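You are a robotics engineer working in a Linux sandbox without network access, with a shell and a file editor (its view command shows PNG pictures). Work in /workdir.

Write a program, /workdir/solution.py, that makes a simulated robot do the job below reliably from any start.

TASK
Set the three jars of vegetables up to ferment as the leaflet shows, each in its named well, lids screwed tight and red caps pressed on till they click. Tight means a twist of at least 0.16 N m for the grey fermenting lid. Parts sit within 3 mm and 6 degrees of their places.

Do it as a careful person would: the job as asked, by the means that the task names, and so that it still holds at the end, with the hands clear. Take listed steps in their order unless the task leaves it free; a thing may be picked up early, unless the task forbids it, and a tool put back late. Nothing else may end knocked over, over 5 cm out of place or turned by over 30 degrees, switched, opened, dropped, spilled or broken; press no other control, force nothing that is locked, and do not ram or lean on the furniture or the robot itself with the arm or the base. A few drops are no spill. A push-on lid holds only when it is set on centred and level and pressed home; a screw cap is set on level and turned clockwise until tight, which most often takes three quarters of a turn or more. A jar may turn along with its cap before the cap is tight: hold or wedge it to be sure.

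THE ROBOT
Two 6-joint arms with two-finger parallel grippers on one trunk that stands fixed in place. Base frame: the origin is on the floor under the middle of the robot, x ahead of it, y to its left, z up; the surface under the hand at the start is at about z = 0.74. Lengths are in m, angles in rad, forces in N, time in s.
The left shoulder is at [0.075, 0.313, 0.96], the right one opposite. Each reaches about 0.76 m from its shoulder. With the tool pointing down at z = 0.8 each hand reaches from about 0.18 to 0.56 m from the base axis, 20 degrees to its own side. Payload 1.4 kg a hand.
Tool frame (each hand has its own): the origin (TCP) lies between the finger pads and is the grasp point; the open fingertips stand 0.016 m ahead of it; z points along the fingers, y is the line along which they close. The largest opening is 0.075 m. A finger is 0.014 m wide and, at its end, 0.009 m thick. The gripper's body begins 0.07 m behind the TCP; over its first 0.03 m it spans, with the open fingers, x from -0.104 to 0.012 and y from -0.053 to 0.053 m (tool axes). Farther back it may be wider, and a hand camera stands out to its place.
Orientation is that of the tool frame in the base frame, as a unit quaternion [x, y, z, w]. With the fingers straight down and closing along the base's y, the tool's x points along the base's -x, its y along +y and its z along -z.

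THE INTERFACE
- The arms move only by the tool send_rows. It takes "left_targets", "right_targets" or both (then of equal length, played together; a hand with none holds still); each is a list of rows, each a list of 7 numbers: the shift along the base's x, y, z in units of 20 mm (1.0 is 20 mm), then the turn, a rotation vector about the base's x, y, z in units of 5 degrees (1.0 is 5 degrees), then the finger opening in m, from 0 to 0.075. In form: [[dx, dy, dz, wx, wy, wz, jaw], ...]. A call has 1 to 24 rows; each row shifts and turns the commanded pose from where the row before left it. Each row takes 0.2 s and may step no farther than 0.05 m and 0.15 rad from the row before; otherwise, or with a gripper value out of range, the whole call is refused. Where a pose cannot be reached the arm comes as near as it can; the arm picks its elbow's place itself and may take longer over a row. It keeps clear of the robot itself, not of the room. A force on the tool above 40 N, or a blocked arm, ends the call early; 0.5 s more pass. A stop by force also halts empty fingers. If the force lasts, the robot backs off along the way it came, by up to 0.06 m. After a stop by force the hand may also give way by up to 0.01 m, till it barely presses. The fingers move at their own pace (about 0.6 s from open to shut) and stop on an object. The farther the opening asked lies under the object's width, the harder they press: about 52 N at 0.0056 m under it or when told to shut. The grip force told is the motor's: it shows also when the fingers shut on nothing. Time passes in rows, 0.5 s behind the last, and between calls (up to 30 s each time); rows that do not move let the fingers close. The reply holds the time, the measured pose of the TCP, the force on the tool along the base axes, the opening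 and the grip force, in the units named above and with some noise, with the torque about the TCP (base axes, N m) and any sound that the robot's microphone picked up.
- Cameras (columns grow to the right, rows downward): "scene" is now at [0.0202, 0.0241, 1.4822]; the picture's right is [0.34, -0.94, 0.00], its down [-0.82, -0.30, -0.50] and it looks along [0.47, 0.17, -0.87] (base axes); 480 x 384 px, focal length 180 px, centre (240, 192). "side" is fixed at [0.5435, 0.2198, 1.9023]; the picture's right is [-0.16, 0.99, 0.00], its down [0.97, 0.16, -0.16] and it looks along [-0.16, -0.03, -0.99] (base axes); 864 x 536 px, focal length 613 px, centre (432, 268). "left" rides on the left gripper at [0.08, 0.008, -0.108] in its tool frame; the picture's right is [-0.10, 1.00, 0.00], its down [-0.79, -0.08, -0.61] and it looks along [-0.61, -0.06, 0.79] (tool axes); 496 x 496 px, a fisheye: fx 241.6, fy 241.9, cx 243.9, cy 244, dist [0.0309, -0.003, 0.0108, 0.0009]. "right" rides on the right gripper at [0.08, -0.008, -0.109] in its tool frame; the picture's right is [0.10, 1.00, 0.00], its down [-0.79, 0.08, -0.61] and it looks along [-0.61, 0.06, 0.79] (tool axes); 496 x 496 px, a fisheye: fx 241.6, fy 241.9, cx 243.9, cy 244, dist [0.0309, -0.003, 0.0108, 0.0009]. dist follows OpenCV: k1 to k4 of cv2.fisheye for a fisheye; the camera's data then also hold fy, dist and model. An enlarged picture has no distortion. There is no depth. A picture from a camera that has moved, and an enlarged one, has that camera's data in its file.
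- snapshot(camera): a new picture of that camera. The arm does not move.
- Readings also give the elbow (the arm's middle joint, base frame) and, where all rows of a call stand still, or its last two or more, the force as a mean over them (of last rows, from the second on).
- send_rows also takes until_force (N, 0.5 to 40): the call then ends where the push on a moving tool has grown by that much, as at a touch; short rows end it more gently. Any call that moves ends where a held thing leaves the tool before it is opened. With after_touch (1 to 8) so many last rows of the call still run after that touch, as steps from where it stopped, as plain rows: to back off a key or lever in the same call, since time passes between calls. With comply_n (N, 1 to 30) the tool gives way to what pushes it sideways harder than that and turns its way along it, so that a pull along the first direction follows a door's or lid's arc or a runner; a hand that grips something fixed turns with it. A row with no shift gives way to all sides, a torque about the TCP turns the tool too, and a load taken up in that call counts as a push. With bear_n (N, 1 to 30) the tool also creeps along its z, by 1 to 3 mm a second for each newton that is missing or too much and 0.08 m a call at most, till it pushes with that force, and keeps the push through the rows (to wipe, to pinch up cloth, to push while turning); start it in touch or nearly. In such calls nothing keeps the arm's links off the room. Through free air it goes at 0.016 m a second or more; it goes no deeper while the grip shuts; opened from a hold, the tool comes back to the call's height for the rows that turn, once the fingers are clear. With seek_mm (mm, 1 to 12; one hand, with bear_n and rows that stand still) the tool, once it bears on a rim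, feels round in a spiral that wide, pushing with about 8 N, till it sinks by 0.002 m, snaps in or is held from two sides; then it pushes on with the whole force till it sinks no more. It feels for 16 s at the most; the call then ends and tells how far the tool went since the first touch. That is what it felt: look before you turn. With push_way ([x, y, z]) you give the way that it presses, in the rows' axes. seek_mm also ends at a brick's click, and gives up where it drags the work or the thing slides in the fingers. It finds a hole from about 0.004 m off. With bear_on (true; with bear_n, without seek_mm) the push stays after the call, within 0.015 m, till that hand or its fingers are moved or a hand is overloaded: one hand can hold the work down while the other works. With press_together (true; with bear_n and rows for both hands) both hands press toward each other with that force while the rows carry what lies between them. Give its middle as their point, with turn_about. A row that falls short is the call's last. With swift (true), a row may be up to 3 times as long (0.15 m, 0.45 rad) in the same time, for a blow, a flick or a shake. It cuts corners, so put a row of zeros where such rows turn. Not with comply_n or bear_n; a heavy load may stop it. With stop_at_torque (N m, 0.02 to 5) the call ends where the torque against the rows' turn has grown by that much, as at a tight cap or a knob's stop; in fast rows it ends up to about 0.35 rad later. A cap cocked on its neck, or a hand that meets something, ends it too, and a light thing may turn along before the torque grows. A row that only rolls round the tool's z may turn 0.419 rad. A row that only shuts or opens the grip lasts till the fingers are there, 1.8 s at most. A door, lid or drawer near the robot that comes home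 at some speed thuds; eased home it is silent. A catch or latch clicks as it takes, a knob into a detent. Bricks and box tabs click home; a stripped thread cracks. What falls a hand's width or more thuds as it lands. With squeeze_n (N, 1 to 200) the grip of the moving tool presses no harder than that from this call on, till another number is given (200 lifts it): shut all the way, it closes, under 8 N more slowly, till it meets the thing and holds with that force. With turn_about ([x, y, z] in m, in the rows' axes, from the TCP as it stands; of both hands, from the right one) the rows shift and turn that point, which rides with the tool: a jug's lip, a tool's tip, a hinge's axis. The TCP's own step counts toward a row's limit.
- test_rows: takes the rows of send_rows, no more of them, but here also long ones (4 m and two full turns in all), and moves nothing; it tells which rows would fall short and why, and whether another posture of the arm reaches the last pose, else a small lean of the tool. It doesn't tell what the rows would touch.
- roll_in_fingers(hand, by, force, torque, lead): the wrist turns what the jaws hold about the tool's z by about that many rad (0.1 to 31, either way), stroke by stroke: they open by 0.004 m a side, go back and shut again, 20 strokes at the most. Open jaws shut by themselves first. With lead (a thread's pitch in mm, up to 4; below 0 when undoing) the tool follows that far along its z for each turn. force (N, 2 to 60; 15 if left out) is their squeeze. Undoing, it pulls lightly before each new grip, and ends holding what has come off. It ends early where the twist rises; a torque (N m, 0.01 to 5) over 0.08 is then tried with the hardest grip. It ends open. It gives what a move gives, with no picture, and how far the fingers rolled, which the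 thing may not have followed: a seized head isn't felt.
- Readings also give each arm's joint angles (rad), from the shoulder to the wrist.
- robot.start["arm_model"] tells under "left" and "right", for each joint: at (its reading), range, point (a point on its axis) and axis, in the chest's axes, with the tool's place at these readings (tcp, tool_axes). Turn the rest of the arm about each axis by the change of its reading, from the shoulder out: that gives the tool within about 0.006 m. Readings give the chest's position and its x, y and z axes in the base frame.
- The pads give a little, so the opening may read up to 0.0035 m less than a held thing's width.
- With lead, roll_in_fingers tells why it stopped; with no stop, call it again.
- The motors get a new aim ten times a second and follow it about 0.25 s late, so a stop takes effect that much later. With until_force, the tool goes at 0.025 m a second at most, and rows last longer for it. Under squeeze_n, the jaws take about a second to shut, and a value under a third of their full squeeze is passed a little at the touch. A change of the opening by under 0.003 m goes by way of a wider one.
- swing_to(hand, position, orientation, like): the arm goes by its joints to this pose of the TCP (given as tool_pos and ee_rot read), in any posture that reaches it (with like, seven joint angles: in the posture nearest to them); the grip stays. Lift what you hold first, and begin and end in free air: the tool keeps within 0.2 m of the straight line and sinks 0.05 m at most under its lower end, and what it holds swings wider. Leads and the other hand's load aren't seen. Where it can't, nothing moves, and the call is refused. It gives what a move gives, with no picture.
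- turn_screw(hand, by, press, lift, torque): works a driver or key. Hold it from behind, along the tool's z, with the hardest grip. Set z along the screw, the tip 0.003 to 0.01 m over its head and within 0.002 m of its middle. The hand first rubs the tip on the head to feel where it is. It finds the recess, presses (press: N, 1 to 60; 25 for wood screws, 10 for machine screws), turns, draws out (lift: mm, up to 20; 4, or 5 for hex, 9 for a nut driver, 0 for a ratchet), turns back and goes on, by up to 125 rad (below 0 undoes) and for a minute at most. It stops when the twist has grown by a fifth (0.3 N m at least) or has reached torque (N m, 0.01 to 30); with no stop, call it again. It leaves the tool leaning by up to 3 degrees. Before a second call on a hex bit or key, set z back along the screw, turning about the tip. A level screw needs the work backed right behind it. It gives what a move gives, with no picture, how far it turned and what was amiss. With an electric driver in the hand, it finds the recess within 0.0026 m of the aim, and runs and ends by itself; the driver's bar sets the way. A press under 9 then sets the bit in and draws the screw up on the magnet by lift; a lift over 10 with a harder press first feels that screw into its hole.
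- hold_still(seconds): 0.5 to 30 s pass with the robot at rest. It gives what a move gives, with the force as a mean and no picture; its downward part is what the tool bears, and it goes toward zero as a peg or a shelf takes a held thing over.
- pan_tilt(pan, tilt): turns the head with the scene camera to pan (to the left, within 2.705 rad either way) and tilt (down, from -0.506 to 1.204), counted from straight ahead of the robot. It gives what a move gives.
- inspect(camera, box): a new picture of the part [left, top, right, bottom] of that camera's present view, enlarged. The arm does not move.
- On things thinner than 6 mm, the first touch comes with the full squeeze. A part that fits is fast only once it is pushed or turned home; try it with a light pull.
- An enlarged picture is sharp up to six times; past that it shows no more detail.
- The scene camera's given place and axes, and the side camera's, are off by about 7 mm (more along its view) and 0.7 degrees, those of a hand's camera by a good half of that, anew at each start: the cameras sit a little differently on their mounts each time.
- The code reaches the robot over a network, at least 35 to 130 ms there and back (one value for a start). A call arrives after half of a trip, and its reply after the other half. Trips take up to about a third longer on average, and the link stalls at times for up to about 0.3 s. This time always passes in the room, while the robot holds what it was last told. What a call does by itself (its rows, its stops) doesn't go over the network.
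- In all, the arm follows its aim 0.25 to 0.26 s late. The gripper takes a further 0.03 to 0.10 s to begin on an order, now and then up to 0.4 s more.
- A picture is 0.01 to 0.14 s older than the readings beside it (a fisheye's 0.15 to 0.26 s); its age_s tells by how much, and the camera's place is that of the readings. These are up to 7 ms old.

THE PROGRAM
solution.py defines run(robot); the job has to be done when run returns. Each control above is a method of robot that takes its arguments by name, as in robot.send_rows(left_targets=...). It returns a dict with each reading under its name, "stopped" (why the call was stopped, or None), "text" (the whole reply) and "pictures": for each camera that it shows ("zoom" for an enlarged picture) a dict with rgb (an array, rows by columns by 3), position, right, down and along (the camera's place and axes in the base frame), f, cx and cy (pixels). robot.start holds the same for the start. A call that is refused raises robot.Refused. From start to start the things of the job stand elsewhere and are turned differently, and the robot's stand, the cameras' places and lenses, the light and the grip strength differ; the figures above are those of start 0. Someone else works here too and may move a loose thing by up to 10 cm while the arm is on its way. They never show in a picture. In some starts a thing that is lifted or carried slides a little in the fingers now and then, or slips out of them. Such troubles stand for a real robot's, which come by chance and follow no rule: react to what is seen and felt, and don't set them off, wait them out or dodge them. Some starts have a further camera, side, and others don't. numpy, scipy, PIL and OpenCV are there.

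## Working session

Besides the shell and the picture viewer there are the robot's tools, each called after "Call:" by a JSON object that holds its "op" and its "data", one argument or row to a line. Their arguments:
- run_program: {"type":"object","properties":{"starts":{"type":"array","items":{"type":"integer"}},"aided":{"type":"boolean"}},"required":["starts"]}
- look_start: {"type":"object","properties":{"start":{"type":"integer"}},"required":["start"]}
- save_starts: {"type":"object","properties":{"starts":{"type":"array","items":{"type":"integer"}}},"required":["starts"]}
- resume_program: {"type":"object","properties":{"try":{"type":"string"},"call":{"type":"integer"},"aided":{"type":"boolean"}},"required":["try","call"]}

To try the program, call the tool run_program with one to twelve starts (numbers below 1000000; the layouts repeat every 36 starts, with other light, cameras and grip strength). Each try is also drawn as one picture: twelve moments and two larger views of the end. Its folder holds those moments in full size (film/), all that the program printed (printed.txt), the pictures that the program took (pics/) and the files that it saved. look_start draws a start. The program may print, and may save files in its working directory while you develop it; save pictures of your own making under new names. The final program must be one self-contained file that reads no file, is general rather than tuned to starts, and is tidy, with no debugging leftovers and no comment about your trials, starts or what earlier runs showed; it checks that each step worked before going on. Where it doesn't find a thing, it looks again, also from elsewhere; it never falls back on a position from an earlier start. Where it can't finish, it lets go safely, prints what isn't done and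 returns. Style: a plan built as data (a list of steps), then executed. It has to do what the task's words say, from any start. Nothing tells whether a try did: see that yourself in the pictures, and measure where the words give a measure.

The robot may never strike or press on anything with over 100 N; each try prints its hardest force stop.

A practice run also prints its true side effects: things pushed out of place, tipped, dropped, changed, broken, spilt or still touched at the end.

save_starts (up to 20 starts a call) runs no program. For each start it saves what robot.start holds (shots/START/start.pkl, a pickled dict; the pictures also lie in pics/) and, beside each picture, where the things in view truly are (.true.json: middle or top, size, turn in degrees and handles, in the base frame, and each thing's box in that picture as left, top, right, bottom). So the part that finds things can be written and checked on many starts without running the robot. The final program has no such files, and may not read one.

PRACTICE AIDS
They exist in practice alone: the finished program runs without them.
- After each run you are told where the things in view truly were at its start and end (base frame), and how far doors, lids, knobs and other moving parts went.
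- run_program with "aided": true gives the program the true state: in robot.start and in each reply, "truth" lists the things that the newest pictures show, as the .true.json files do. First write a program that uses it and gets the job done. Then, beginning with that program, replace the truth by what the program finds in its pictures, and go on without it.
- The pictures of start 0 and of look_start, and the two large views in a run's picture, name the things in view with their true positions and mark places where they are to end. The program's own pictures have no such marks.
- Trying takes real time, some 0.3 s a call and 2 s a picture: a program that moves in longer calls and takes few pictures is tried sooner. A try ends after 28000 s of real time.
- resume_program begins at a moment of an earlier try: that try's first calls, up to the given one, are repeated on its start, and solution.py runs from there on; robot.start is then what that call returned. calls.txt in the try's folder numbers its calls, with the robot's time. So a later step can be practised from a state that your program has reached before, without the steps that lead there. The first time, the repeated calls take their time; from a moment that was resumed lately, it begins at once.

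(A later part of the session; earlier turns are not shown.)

```bash
cd /workdir/dev; cat src/60_planner.py
```

```text
# ---------------------------------------------------------------------------- planning

# Balls (x, y, z, radius) in mm that fill out a finger, and the rest of the hand with its camera.
FINGER_BALLS = ((3, 3.5, 12.5, 3.5), (-3, 3.5, 12.5, 3.5), (2.5, 4, 3, 4), (-6, 4, 3, 4), (-14, 4, 3, 4), (2, 4.5, -9, 4.5),
                (-11, 4.5, -9, 4.5), (-24, 4.5, -9, 4.5), (0, 7, -22, 7), (-19, 7, -22, 7), (-39, 6, -22, 6), (-3, 10, -36, 10),
                (-25, 10, -36, 10), (-47, 9, -36, 9), (-68, 7, -36, 7), (-7, 15, -52, 15), (-35, 15, -52, 15),
                (-64, 14, -54, 14), (-93, 12, -56, 12))
HAND_BALLS = (*((x, y, -74, 18) for x in (-88, -60, -32, -5) for y in (-38, -13, 13, 38)), (-44, 0, -110, 31), (-44, 0, -140, 31),
              (-44, 0, -175, 36), (5, 0, -122, 14), (30, 0, -122, 12), (55, 0, -122, 12), (83, 0, -123, 18))


def hand_balls(opening):
    """Centres and radii of the balls that fill out a hand, in its tool frame."""
    fingers, rest = np.array(FINGER_BALLS), np.array(HAND_BALLS) * MM
    centres = np.r_[on_finger(fingers[:, :3], opening, 1), on_finger(fingers[:, :3], opening, -1), rest[:, :3]]
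    return centres, np.r_[np.tile(fingers[:, 3] * MM, 2), rest[:, 3]]


def room_from_robot(side, points):
    """Distance from points to the shelf that carries the arms and to the foot of this arm."""
    x, y, z = np.moveaxis(points, -1, 0)
    shelf = np.stack([x - 0.172, abs(y) - 0.44, abs(z - 0.849) - 0.019], -1)
    foot = np.stack([np.hypot(x - ARM_FOOT[side][0], y - ARM_FOOT[side][1]) - 0.068, abs(z - 0.96) - 0.1], -1)
    return np.minimum(*(norm(over.clip(0), axis=-1) + over.max(-1).clip(None, 0) for over in (shelf, foot)))


@dataclass(frozen=True)
class Part:
    """How one kind of part is held and where it goes; heights are in the frame of what it goes onto."""
    kind: str
    onto: str
    width: float          # between the fingers
    grasp: float          # height of the grasp point on the part
    mouth: float          # where its foot first meets what it goes onto
    release: float        # where its foot is when it is pressed or let go
    seat: float           # where its foot ends up
    leeway: float         # how freely the hand may lean while it fits the part
    press: float          # force that seats it; none if it is let go just over its place
    wider: float          # how far the fingers open to let it go
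    play: tuple           # how closely it then sits: across and up in mm, tilt in degrees
    slack: float = 0.02   # how much wider than the part the fingers come in
    short: float = 0.0    # how far the grasp point stays short of the part's axis
    low: bool = False     # whether it is held by its foot, for the other hand to take it over
    drags: bool = False   # whether it is not held at all, but drawn along under the shut fingertips
    askew: tuple = (0,)   # degrees by which the pads may meet it aslant, turning it as they shut
    tilts: tuple = tuple(range(-60, 81, 5))    # degrees between the fingers and its axis

    @property
    def opening(self):
        return 0.0 if self.drags else min(self.width + self.slack, WIDE_OPEN)

    @property
    def hover(self):
        """How far over its grasp the open hand is clear of the part."""
        return np.clip(SHAPES[self.kind].height - self.grasp, 0.016, 0.031) + 0.024

    def held_at(self, heading, tilt, askew=0.0):
        """The tool's pose in the frame of the part that it holds."""
        axes = turn(np.multiply.outer(askew, [1, 0, 0])) @ pointing(0.0, tilt)
        return spin(heading) @ pose([-self.short, 0, self.grasp], axes) @ pose(-GRASP_POINT)


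PARTS = {part.kind: part for part in (
    Part("jar", "well", 0.0573, 0.074, 0.0177, 0.0, 0.0, 40 * DEG, 4.0, 0.015, (1.2, 0.3, 0.2)),
    Part("weight", "jar", 0.0137, 0.025, 0.105, 0.076, 0.072, 20 * DEG, 0.0, 0.005, (1.0, 1.0, 1.0)),
    Part("lid", "jar", 0.0594, 0.009, 0.105, 0.095, 0.092, 15 * DEG, 8.0, 0.015, (0.4, 1.0, 0.4)),
    Part("airlock", "lid", 0.0338, 0.054, 0.028, 0.015, 0.013, 18 * DEG, 15.0, 0.015, (0.5, 1.5, 1.0)),
    Part("float", "airlock", 0.021, 0.026, 0.068, 0.050, 0.025, 30 * DEG, 0.0, 0.008, (1.5, 1.0, 1.0)),
    Part("cap", "airlock", 0.0408, 0.0085, 0.068, 0.061, 0.059, 20 * DEG, 20.0, 0.015, (0.5, 1.5, 1.0)))}
# At the end of its reach, the arm takes a part high up and with the very tips, just to bring it nearer.
FAR_GRIPS = [replace(PARTS[kind], short=0.005, tilts=tuple(np.arange(40, 81, 1.5)), **grip) for kind, grip in (
    ("jar", {"grasp": 0.078}), ("weight", {}), ("lid", {"width": 0.022, "grasp": 0.024}),
    ("airlock", {"grasp": 0.062, "askew": (0, 9, -9, 18, -18, 27, -27)}), ("float", {}), ("cap", {}))]
# If the part lies, the arm takes it by the nearer end.
END_GRIPS = [replace(PARTS[kind], width=width, grasp=grasp, tilts=tuple(tilts), slack=0.05, askew=(0, 15, -15, 30, -30))
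             for kind, width, grasp, tilts in (
                 ("airlock", 0.008, 0.009, range(110, 161, 3)), ("airlock", 0.0338, 0.058, range(-70, -19, 3)),
                 ("float", 0.021, 0.012, range(110, 161, 3)), ("float", 0.021, 0.018, range(-70, -19, 3)))]
# Beyond that, it presses on a low part this far short of its axis and this high, and draws it along.
DRAG_POINTS = {"weight": (0.013, 0.0113), "lid": (0.021, 0.0153), "float": (0.0, 0.03), "cap": (0.011, 0.012)}
DRAG_PRESS = 3.0
LOW_GRIPS = {kind: replace(PARTS[kind], low=True, slack=0.013, tilts=(*range(-175, -69, 7), *range(70, 176, 7)), **grip)
             for kind, grip in (("jar", {"grasp": 0.03}), ("weight", {"width": 0.041, "grasp": 0.005}), ("lid", {"grasp": 0.007}),
                                ("airlock", {"grasp": 0.028}), ("float", {"grasp": 0.007}), ("cap", {"grasp": 0.0035}))}
HAND = Shape(0.0, bodies=((45, -30, 17), (112, -215, -30)))
STANDOFF = 0.09        # from where a hand reaches for what the other one holds
THREAD_PITCH, TURN_STEP = 0.003, 0.09
TIGHT_TWIST = 0.3      # as read, with the wrist's own friction in it
WEDGING_PRESS = 30.0   # keeps a jar from turning with its lid
BEST_TILT = 14 * DEG


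def tilt_and_heading(tool):
    """What pointing() would need to give these tool axes."""
    return np.arctan2(-tool[2, 0], -tool[2, 2]), np.arctan2(-tool[0, 1], tool[1, 1])


def is_far(thing):
    return min(norm((thing.middle - foot)[:2]) for foot in ARM_FOOT.values()) > 0.67


@dataclass
class Move:
    """One carrying of a part: by which arm, held how, and to which pose on the table, if not home."""
    cost: float
    arm: Arm
    thing: Thing
    part: Part
    grasp: np.ndarray
    place: np.ndarray = None


class Planner:
    """Chooses grasps and ways that reach and keep clear of all that is known."""

    FAR = 0.06

    def __init__(self, sight):
        self.sight, self.grudges = sight, []

    def obstacles(self, *but):
        return [(thing.shape, frame) for thing, frame in self.sight.placed()
                if thing not in but and thing.kind != "well" and not thing.in_hand()]

    def obstacles_later(self, thing):
        """What will stand in the way when it is a thing's turn."""
        kinds = list(PARTS)[:list(PARTS).index(thing.kind) + 1]
        obstacles = self.obstacles(thing, *(other for kind in kinds[:-1] for other in self.sight.all(kind)))
        for well in self.sight.all("well"):
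            frames = {"well": well.frame}
            for kind in kinds:
                frames[kind] = raised(frames[PARTS[kind].onto], PARTS[kind].seat)
                obstacles.append((SHAPES[kind], frames[kind]))
        return obstacles

    def gaps(self, arm, joints, opening, obstacles, load=None):
        """The least room round hand, arm and load at each of these joints."""
        links, tool = arm.links_at(joints)
        balls, sizes = hand_balls(opening)
        load = np.zeros((0, 3)) if load is None else load
        centres = np.r_[balls, load]
        _, axes, told_tool = chain(arm.side, joints)
        from_robot = room_from_robot(arm.side, carry(told_tool, centres))
        motor = links[:, 4] + 0.06 * axes[:, 4]
        forearm = np.linspace(links[:, 3], links[:, 2], 7, axis=1)
        centres = np.concatenate([carry(tool, centres), motor[:, None], forearm], 1)
        radii = np.r_[sizes, np.zeros(len(load)), np.full(8, 0.037)]
        at_tips = np.r_[balls[:, 2] > 0, np.zeros(len(load) + 8)]
        far_edge = self.sight.table[np.argsort(self.sight.table[:, 0])[2:]]
        wall = np.interp(centres[..., 1], *far_edge[np.argsort(far_edge[:, 1])].T[::-1]) + 0.01 - centres[..., 0]
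        room = (np.minimum(centres[..., 2] - TABLE_Z + 0.008 * at_tips, wall) - radii).clip(None, self.FAR)
        room[:, :-8] = np.minimum(room[:, :-8], from_robot - radii[:-8])
        for shape, frame in obstacles:
            hull = carry(frame, hull_of(shape))
            low, high = hull.min(0) - self.FAR, hull.max(0) + self.FAR
            near = (centres[..., 2] < high[2]) & (abs(centres[..., 0] - (low[0] + high[0]) / 2) < (high[0] - low[0]) / 2) \
                & (abs(centres[..., 1] - (low[1] + high[1]) / 2) < (high[1] - low[1]) / 2)
            distance = shape_distance(shape, carry(inverse(frame), centres[near])) - radii[np.nonzero(near)[1]]
            room[near] = np.minimum(room[near], distance)
        return room.min(1)

    def costs(self, arm, tools, heights, opening, obstacles, fold=0.0, press=0.0):
        """What it costs to have the tool at these poses and these heights over them; inf where it can't.

        An arm whose elbow folds by less than fold is unsteady.
        """
        joints = arm.joints_for(raised(tools[..., None, :, :], heights))
        room = joint_room(joints).min(-1)
        cost = 6 * (0.15 - room).clip(0) + 0.12 * abs(joints[..., 0, 4:]).sum(-1)
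        cost += 10 * (fold + FOREARM_BEND - joints[..., 0, 2]).clip(0) ** 2
        if press:
            cost += 6 * (0.03 - joint_room(joints[..., 0, :] + arm.straining(joints[..., 0, :], press))).clip(0)
        for side, tool in self.grudges:
            apart = norm((tools - tool)[..., :3, :] * [[1.3, 1.3, 1.3, 30], [1.3, 1.3, 1.3, 30], [1.3, 1.3, 1.3, 0]], axis=(-2, -1))
            cost += 2.0 * np.exp(-apart ** 2) * (side == arm.side)
        cost[room < 0] = np.inf
        able = np.isfinite(cost)
        if able.any():
            gap = self.gaps(arm, joints[able].reshape(-1, 6), opening, obstacles).reshape(-1, len(heights)).min(1)
            cost[able] += np.where(gap > 1.5 * MM, 1.5 * (1 - gap / 0.012).clip(0) ** 2, np.inf)
        return cost

    def headings(self, arm, frame):
        """Headings round a part, in its frame, from which the fingers close about level."""
        if abs(frame[2, 2]) < 0.94:
            return np.arctan2(frame[2, 1], frame[2, 0]) + np.radians([0, 14, -14, 180, 194, 166])
        away = frame[:3, :3].T @ (frame[:3, 3] - ARM_FOOT[arm.side]) * frame[2, 2]
        return np.arctan2(away[1], away[0]) + np.radians([0, 7, -7, *range(15, 136, 15), *range(-15, -136, -15)])

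    def grasps(self, arm, thing, frame, part=None, tilts=None, obstacles=None):
        """For each tilt, the cost and the grasp that are best to take a thing from this pose or leave it there."""
        part = part or PARTS[thing.kind]
        tilts, askew = (np.radians(part.tilts), np.radians(part.askew)) if tilts is None else (tilts, np.zeros(1))
        heading, askew = grid(self.headings(arm, frame), askew).T
        grasps, heights = part.held_at(heading, tilts[:, None], askew), np.linspace(0, part.hover, 3)
        cost = self.costs(arm, frame @ grasps, heights, part.opening, obstacles or self.obstacles(thing), 0.65)
        cost += 2 * abs((frame @ grasps)[..., 2, 1]) + 4 * askew ** 2
        best = np.arange(len(tilts)), cost.argmin(1)
        leans = np.arcsin(np.clip(-(frame @ grasps[best])[:, 2, 0], -1, 1))
        return cost[best] + ((leans - BEST_TILT) / (70 * DEG)) ** 2, grasps[best]

    def fittings(self, arm, thing, base, tilts=None):
        """For each tilt, the cost and the grasp that are best to fit a part onto its base."""
        part = PARTS[thing.kind]
        tilts = np.radians(part.tilts) if tilts is None else tilts
        grasps = part.held_at(self.headings(arm, base.frame)[None], tilts[:, None])
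        low = max(part.release, part.mouth - part.grasp + 0.014)
        heights = np.array([low, (low + part.mouth) / 2 + 0.012, part.mouth + 0.025])
        opening = min(part.width + 0.012, WIDE_OPEN)
        cost = self.costs(arm, base.frame @ grasps, heights, opening, self.obstacles(thing), 1.0, part.press)
        best = np.arange(len(tilts)), cost.argmin(1)
        return cost[best] + ((tilts - BEST_TILT) / part.leeway) ** 2, grasps[best]

    def ease(self, arm, joints, lid):
        """How far a hand on a lid is from a joint's end, a stretched elbow or a neighbour; it is steady above zero."""
        room = np.minimum(joint_room(joints), joint_room(joints + arm.straining(joints, WEDGING_PRESS)) + 0.03)
        gaps = self.gaps(arm, joints, WIDE_OPEN, self.obstacles(lid))
        return np.min([3 * (room - 0.08), joints[:, 2] - FOREARM_BEND - 0.65, 100 * (gaps - 0.003)], 0)

    def stroke(self, arm, lid):
        """The grasp from which the hand can turn a lid the farthest clockwise, and the least ease on that way."""
        away = lid.frame[:3, 3] - ARM_FOOT[arm.side]
        headings = np.arctan2(away[1], away[0]) - span(100 * DEG, 10 * DEG)
        tilts = np.radians([8, 14, 20, 26, 32, 38, 44])
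        grasps = PARTS["lid"].held_at(headings[None], tilts[:, None])
        ease = self.ease(arm, arm.joints_for(pose(lid.frame[:3, 3]) @ grasps).reshape(-1, 6), lid).reshape(len(tilts), -1)
        level = min(max(ease[:, first:first + 7].min(1).max() for first in range(len(headings) - 6)), 0.0)
        if level < -0.35:
            raise Trouble("there is no room to turn the lid")
        widths = np.stack([(ease[:, first:] >= level).cumprod(1).sum(1) for first in range(len(headings))], 1)
        merit = widths * (1 - abs(tilts[:, None] - BEST_TILT))
        return grasps.reshape(-1, 4, 4)[merit.argmax()], level

    def free_spots(self, thing, taker, giver, obstacles, tilt=0.0):
        """Free spots of the table, those first that the taker and the giver, leaning so, reach most easily."""
        spots = self.sight.table_points(0.015, 0.05)
        away = [(spots - ARM_FOOT[arm.side]) * [1, 1, 0] for arm in (taker, giver)]
        before = spots - 0.15 * unit(away[1]) + (0.08 * np.cos(tilt) - 0.03) * UP
        room, camera_room = np.min([shape_distance(shape, carry(inverse(frame), np.r_[spots + 0.01 * UP, before]))
                                    for shape, frame in obstacles], 0).reshape(2, -1)
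        room -= thing.shape.bodies[-1][0] * MM
        cost = 25 * (0.07 - room).clip(0) + 6 * (abs(norm(away[0], axis=1) - 0.41) - 0.07).clip(0)
        cost += 3 * (abs(norm(away[1], axis=1) - 0.4 - 0.15 * tilt) - 0.08).clip(0)
        cost += 60 * (0.035 - camera_room).clip(0) * (tilt > 0.7)
        cost += 10 * (0.28 - spots[:, 0]).clip(0) + 0.5 * norm(spots - thing.middle, axis=1)
        chosen = []
        for index in np.argsort(cost):
            if room[index] > 0.022 and len(chosen) < 8 and all(norm(spots[index] - spot) > 0.05 for spot in chosen):
                chosen.append(spots[index])
        return chosen

    def relays(self, giver, thing, part, picks, taker, onward=0.0, later=()):
        """Moves that take a thing, with these costs and grasps, to spots where the taker can get it."""
        easiest = picks[1][picks[0].argmin()]
        if part in END_GRIPS:
            yield Move(picks[0].min() + 4, giver, thing, part, easiest)
            return
        tilt = tilt_and_heading(easiest)[0]
        for spot in self.free_spots(thing, taker, giver, self.obstacles(thing) + list(later), tilt):
            again = (self.grasps(taker, thing, pose(spot), obstacles=later)[0] + onward).min()
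            there = picks[0] + self.grasps(giver, thing, pose(spot), part)[0]
            yield Move(there.min() + again, giver, thing, part, picks[1][there.argmin()], pose(spot))

    @staticmethod
    def takeovers(holding, part):
        """Grasps that take a part from a hand that holds it so, and what their closeness to that hand costs."""
        usual = PARTS[part.kind]
        grasps = usual.held_at(*grid(np.arange(0, 360, 30) * DEG, np.array([0, 15, 30]) * DEG).T)
        (held, radii), (coming, _) = hand_balls(part.opening), hand_balls(usual.opening)
        coming = carry(raised(grasps[:, None], np.array([0, 0.012, 0.03])), coming)
        gaps = (norm(coming[..., None, :] - carry(holding, held), axis=-1) - radii - radii[:, None]).min((1, 2, 3))
        return np.where(gaps > 2 * MM, 3 * (1 - gaps / 0.012).clip(0) ** 2, np.inf), grasps

    def meeting(self, giver, taker):
        """A pose in the air for the part that the giver holds, and the grasp with which the taker gets it there."""
        holding, obstacles = inverse(giver.held.frame) @ giver.frame, self.obstacles()
        closeness, grasps = self.takeovers(holding, giver.part)
        toward = np.sign(ARM_FOOT[taker.side][1]) * np.radians([60, 90, 120, 150])
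        heading, tilt, twirl = grid(toward, np.radians([30, 60, 90, 120]), np.arange(0, 360, 30) * DEG).T
        axes = spin(heading) @ pose(axes=turn(tilt[:, None] * [0, 1, 0])) @ spin(twirl)
        frames = (pose(grid([0.3, 0.38], [-0.1, 0, 0.1], [0.94, 1.0, 1.07]))[:, None] @ axes).reshape(-1, 4, 4)
        giving = joint_room(giver.joints_for(frames @ holding))
        frames, giving = frames[giving > 0.1], giving[giving > 0.1]
        ways = raised(grasps[:, None], np.array([0, STANDOFF]))
        room = np.minimum(joint_room(taker.joints_for(frames[:, None, None] @ ways)).min(-1), giving[:, None])
        which, way = np.unravel_index(np.argsort(closeness - 3 * room, axis=None)[:400], room.shape)
        cost = closeness[way] + self.costs(giver, frames[which] @ holding, np.array([-0.03, 0]), giver.part.opening, obstacles, 0.8)
        cost += self.costs(taker, frames[which, None] @ ways[way], np.array([-0.03, 0]), WIDE_OPEN, obstacles, 0.8).mean(1)
        if not np.isfinite(cost).any():
            raise Trouble(f"the hands cannot meet round the {giver.held.kind}")
        return frames[which[cost.argmin()]], grasps[way[cost.argmin()]]

    def rescue(self, arm, thing):
        """The move that takes a fallen part up by its foot, for the other hand to take it over."""
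        part = LOW_GRIPS[thing.kind]
        cost, grasps = self.grasps(arm, thing, thing.frame, part)
        cost += [self.takeovers(grasp, part)[0].min() if np.isfinite(able) else 0 for able, grasp in zip(cost, grasps)]
        return Move(cost.min() + 3, arm, thing, part, grasps[cost.argmin()])

    def drag(self, arm, thing):
        """The move that draws a part nearer under the shut fingertips of a hand on its side; one that lies, lengthwise."""
        frame, obstacles = thing.frame, self.obstacles(thing)
        outward = spin(np.arctan2(*(thing.middle - ARM_FOOT[arm.side])[1::-1]))
        if lean(frame) < 1:
            short, height = DRAG_POINTS[thing.kind]
            touch = pose(frame[:3, 3]) @ outward @ pose([-short, 0, height + 0.008])
            angles = np.arange(-50, 51, 25) * DEG
        else:
            radius, bottom, top = np.array(thing.shape.bodies[-1]) * MM
            touch = pose(carry(frame, (bottom + top) / 2 * UP) + (radius + 0.008) * UP) @ outward
            along = (inverse(outward) @ frame)[:2, 2]
            angles = [np.arctan2(*(along * np.sign(along[0]))[::-1])]
        heading, tilt, roll = grid(np.arange(-32, 33, 8), np.arange(46, 79, 2), [-90, -75, -60, -45, 45, 60, 75, 90]).T * DEG
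        tools = touch @ pose(axes=pointing(heading, tilt)) @ spin(roll) @ pose(-GRASP_POINT)
        cost = self.costs(arm, tools, np.array([-0.006, 0.02, 0.04]), 0.0, obstacles, 0.8)
        tools, cost = tools[np.argsort(cost)[:60]], np.sort(cost)[:60]
        length, angle = grid([0.03, 0.05, 0.07], angles).T
        ways = carry(outward, -length[:, None] * np.c_[np.cos(angle), np.sin(angle), 0 * angle])
        stages = np.linspace(ways / 5, ways, 5, axis=1)
        swept = carry(frame, hull_of(thing.shape)) + stages[:, :, None]
        room = np.min([shape_distance(shape, carry(inverse(at), swept)).min(2) for shape, at in obstacles], 0)
        ends = np.where(room.min(1) > 0.004, 40 * (0.035 - room[:, -1]).clip(0) + abs(angle), np.inf)
        ends += 30 * (norm((thing.middle + ways - ARM_FOOT[arm.side])[:, :2], axis=1) - 0.63).clip(0)
        on_the_way = self.costs(arm, pose(stages)[:, :, None] @ tools, np.array([-0.006, 0.04]), 0.0, obstacles)
        cost = cost + ends[:, None] + on_the_way.max(1)
        way, tool = np.unravel_index(cost.argmin(), cost.shape)
        part = replace(PARTS[thing.kind], grasp=thing.shape.height, drags=True)
        return Move(cost.min() + 4, arm, thing, part, inverse(frame) @ tools[tool], pose(ways[way]) @ frame)

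    def drags(self, things):
        """The moves that draw those of these things nearer which are far from both arms."""
        return [self.drag(arm, thing) for thing in things for arm in self.sight.arms.values()
                if is_far(thing) and (thing.kind in DRAG_POINTS if lean(thing.frame) < 1 else thing.kind in ("airlock", "float"))
                and lean(thing.frame) < 1.75]

    def picks(self, thing, obstacles=None):
        """For each arm and each grip that may suit a thing: the costs and the grasps to take it."""
        found, part = {}, PARTS[thing.kind]
        for arm in self.sight.arms.values() if lean(thing.frame) < 1.75 else ():
            found[arm, thing, part] = self.grasps(arm, thing, thing.frame, part, None, obstacles)
            for grip in FAR_GRIPS if lean(thing.frame) < 1 else END_GRIPS:
                if grip.kind == thing.kind and found[arm, thing, part][0].min() > 2.0:
                    cost, grasps = self.grasps(arm, thing, thing.frame, grip, None, obstacles)
                    found[arm, thing, grip] = cost + 0.7, grasps
        return found

    def clearings(self, thing):
        """The moves that take away a loose part which keeps the hands from a thing."""
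        loose = [other for other in self.sight.things if other.is_loose()]
        for (arm, _, grip), (cost, grasps) in self.picks(thing, self.obstacles(*loose)).items():
            tool = thing.frame @ grasps[[cost.argmin()]]
            for other in loose if np.isfinite(cost.min()) else ():
                if other is not thing and np.isinf(self.costs(arm, tool, np.zeros(1), grip.opening, [(other.shape, other.frame)])):
                    for way, pick in self.picks(other).items():
                        yield from self.relays(*way, pick, self.sight.arms["left"], cost.min() + 4)

    def best_move(self, things, base):
        """The easiest next move toward having one of these like things on the base."""
        arms, part = list(self.sight.arms.values()), PARTS[things[0].kind]
        fits = {arm: self.fittings(arm, things[0], base) for arm in arms}
        taker = min(arms, key=lambda arm: fits[arm][0].min())
        if things[0].parent is base:
            cost, grasps = fits[taker]
            return Move(cost.min(), taker, things[0], part, grasps[cost.argmin()])
        picks = {way: pick for thing in things for way, pick in self.picks(thing).items()}
        moves = [self.rescue(arm, thing) for thing in things for arm in arms if lean(thing.frame) > 1]
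        for (arm, thing, grip), (cost, grasps) in picks.items():
            if grip is part:
                both = cost + fits[arm][0]
                moves.append(Move(both.min(), arm, thing, part, grasps[both.argmin()]))
        onward = fits[taker][0] + 1.0 + 0.6 * (part.kind == "airlock")
        for way, pick in sorted(picks.items(), key=lambda entry: entry[1][0].min()):
            if pick[0].min() + onward.min() < min(move.cost for move in moves):
                moves += self.relays(*way, pick, taker, onward)
        if min(move.cost for move in moves) > 5:
            moves += self.drags(things)
        if min(move.cost for move in moves) == np.inf:
            moves += [move for thing in things for move in self.clearings(thing)]
        return min(moves, key=lambda move: move.cost)

    def way_out(self, thing):
        """A move that takes a thing from where it is far off or the growing stacks would hem it in, if it needs one."""
        arms, later = list(self.sight.arms.values()), self.obstacles_later(thing)
        places = pose(0.009 * np.array(ring(1, 0, 4))) @ thing.frame
        hemmed, place = max(((min(self.grasps(arm, thing, place, obstacles=later)[0].min() for arm in arms), place)
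                             for place in places), key=lambda entry: entry[0])
        now = min(self.grasps(arm, thing, place)[0].min() for arm in arms)
        if hemmed < 1.6 or now + 0.8 >= hemmed and not is_far(thing):
            return None
        moves = [move for way, pick in self.picks(thing).items() if pick[0].min() < hemmed - 0.8
                 for move in self.relays(*way, pick, self.sight.arms["left"], later=later)]
        if min((move.cost for move in moves), default=np.inf) > 5:
            moves += self.drags([thing])
        return min((move for move in moves if move.cost < hemmed), key=lambda move: move.cost, default=None)

    def viewpoint(self, point, arms):
        """One of these arms and a pose of its tool from which the hand's camera looks down on a point of the table."""
        best = np.inf, None, None
        for arm in arms:
            tilts = np.radians([15, 25, 5, 35, 45, -5, -15])
            tools = pose(point, pointing(self.headings(arm, pose(point))[None], tilts[:, None])) @ pose(-0.2 * UP)
            cost = self.costs(arm, tools, np.array([-0.02, 0.0]), WIDE_OPEN, self.obstacles(), 0.5) + abs(tilts[:, None] - BEST_TILT)
            best = min(best, (cost.min(), arm, tools.reshape(-1, 4, 4)[cost.argmin()]), key=lambda choice: choice[0])
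        return best[1:]

    def route(self, arm, goal, tolerance=0.016):
        """Corners of a way to these joints that keeps clear, rising and drawing in as needed."""
        obstacles, opening, load = self.obstacles(), max(arm.opening, arm.jaw), None
        for other in self.sight.arms.values():
            if other is not arm and not other.parked:
                obstacles += [(HAND, other.frame)] + ([(other.held.shape, other.held.frame)] if other.held else [])
        if arm.held:
            load = carry(inverse(arm.frame) @ arm.held.frame, hull_of(arm.held.shape))
        ends = np.array([arm.joints, goal])
        end_gaps = self.gaps(arm, ends, opening, obstacles, load)
        end_tools = arm.links_at(ends)[1]
        wanted = 0.022 + (0.0 if arm.side in self.sight.aimed else 0.03)

        def lack(start, end):
            joints = np.linspace(start, end, int(abs(end - start).max() / 0.035) + 3)
            tools = arm.links_at(joints)[1]
            gone = norm(tools[:, None, :3, 3] - end_tools[:, :3, 3], axis=2)
            need = np.minimum((end_gaps - 0.002 + 0.2 * gone).min(1), wanted)
            spill = 0.0
            if arm.held and arm.held.kind == "jar":
                seat = inverse(arm.frame) @ arm.held.frame
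                spill = 0.1 * (lean(tools @ seat).max() - lean(end_tools @ seat).max() - 0.2)
            return max((need - self.gaps(arm, joints, opening, obstacles, load)).max(), spill, 0.0)

        def lifts(end, tool):
            inward = unit((ARM_FOOT[arm.side] - tool[:3, 3]) * [1, 1, 0])
            steps = grid([0.03, 0.06, 0.1, 0.14, 0.19], [0, 0.05, 0.1, 0.17]) @ np.array([UP, inward])
            joints = arm.joints_for(pose(steps) @ tool)
            able = joint_room(joints) > 0.02
            return [(0.0, 0.0, end)] + [(lack(end, lift), norm(step), lift) for lift, step in zip(joints[able], steps[able])]

        pairs = itertools.product(*(lifts(end, tool) for end, tool in zip(ends, end_tools)))
        best = np.inf, None
        for up, down in sorted(pairs, key=lambda pair: 50 * max(pair[0][0], pair[1][0]) + pair[0][1] + pair[1][1]):
            if max(up[0], down[0]) < best[0]:
                best = min(best, (max(up[0], down[0], lack(up[2], down[2])), [up[2], down[2], goal]), key=lambda way: way[0])
            if best[0] < 0.001:
                break
        if best[0] > tolerance:
            raise Hindered(f"the {arm.side} arm finds no clear way")
        return best[1]
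```

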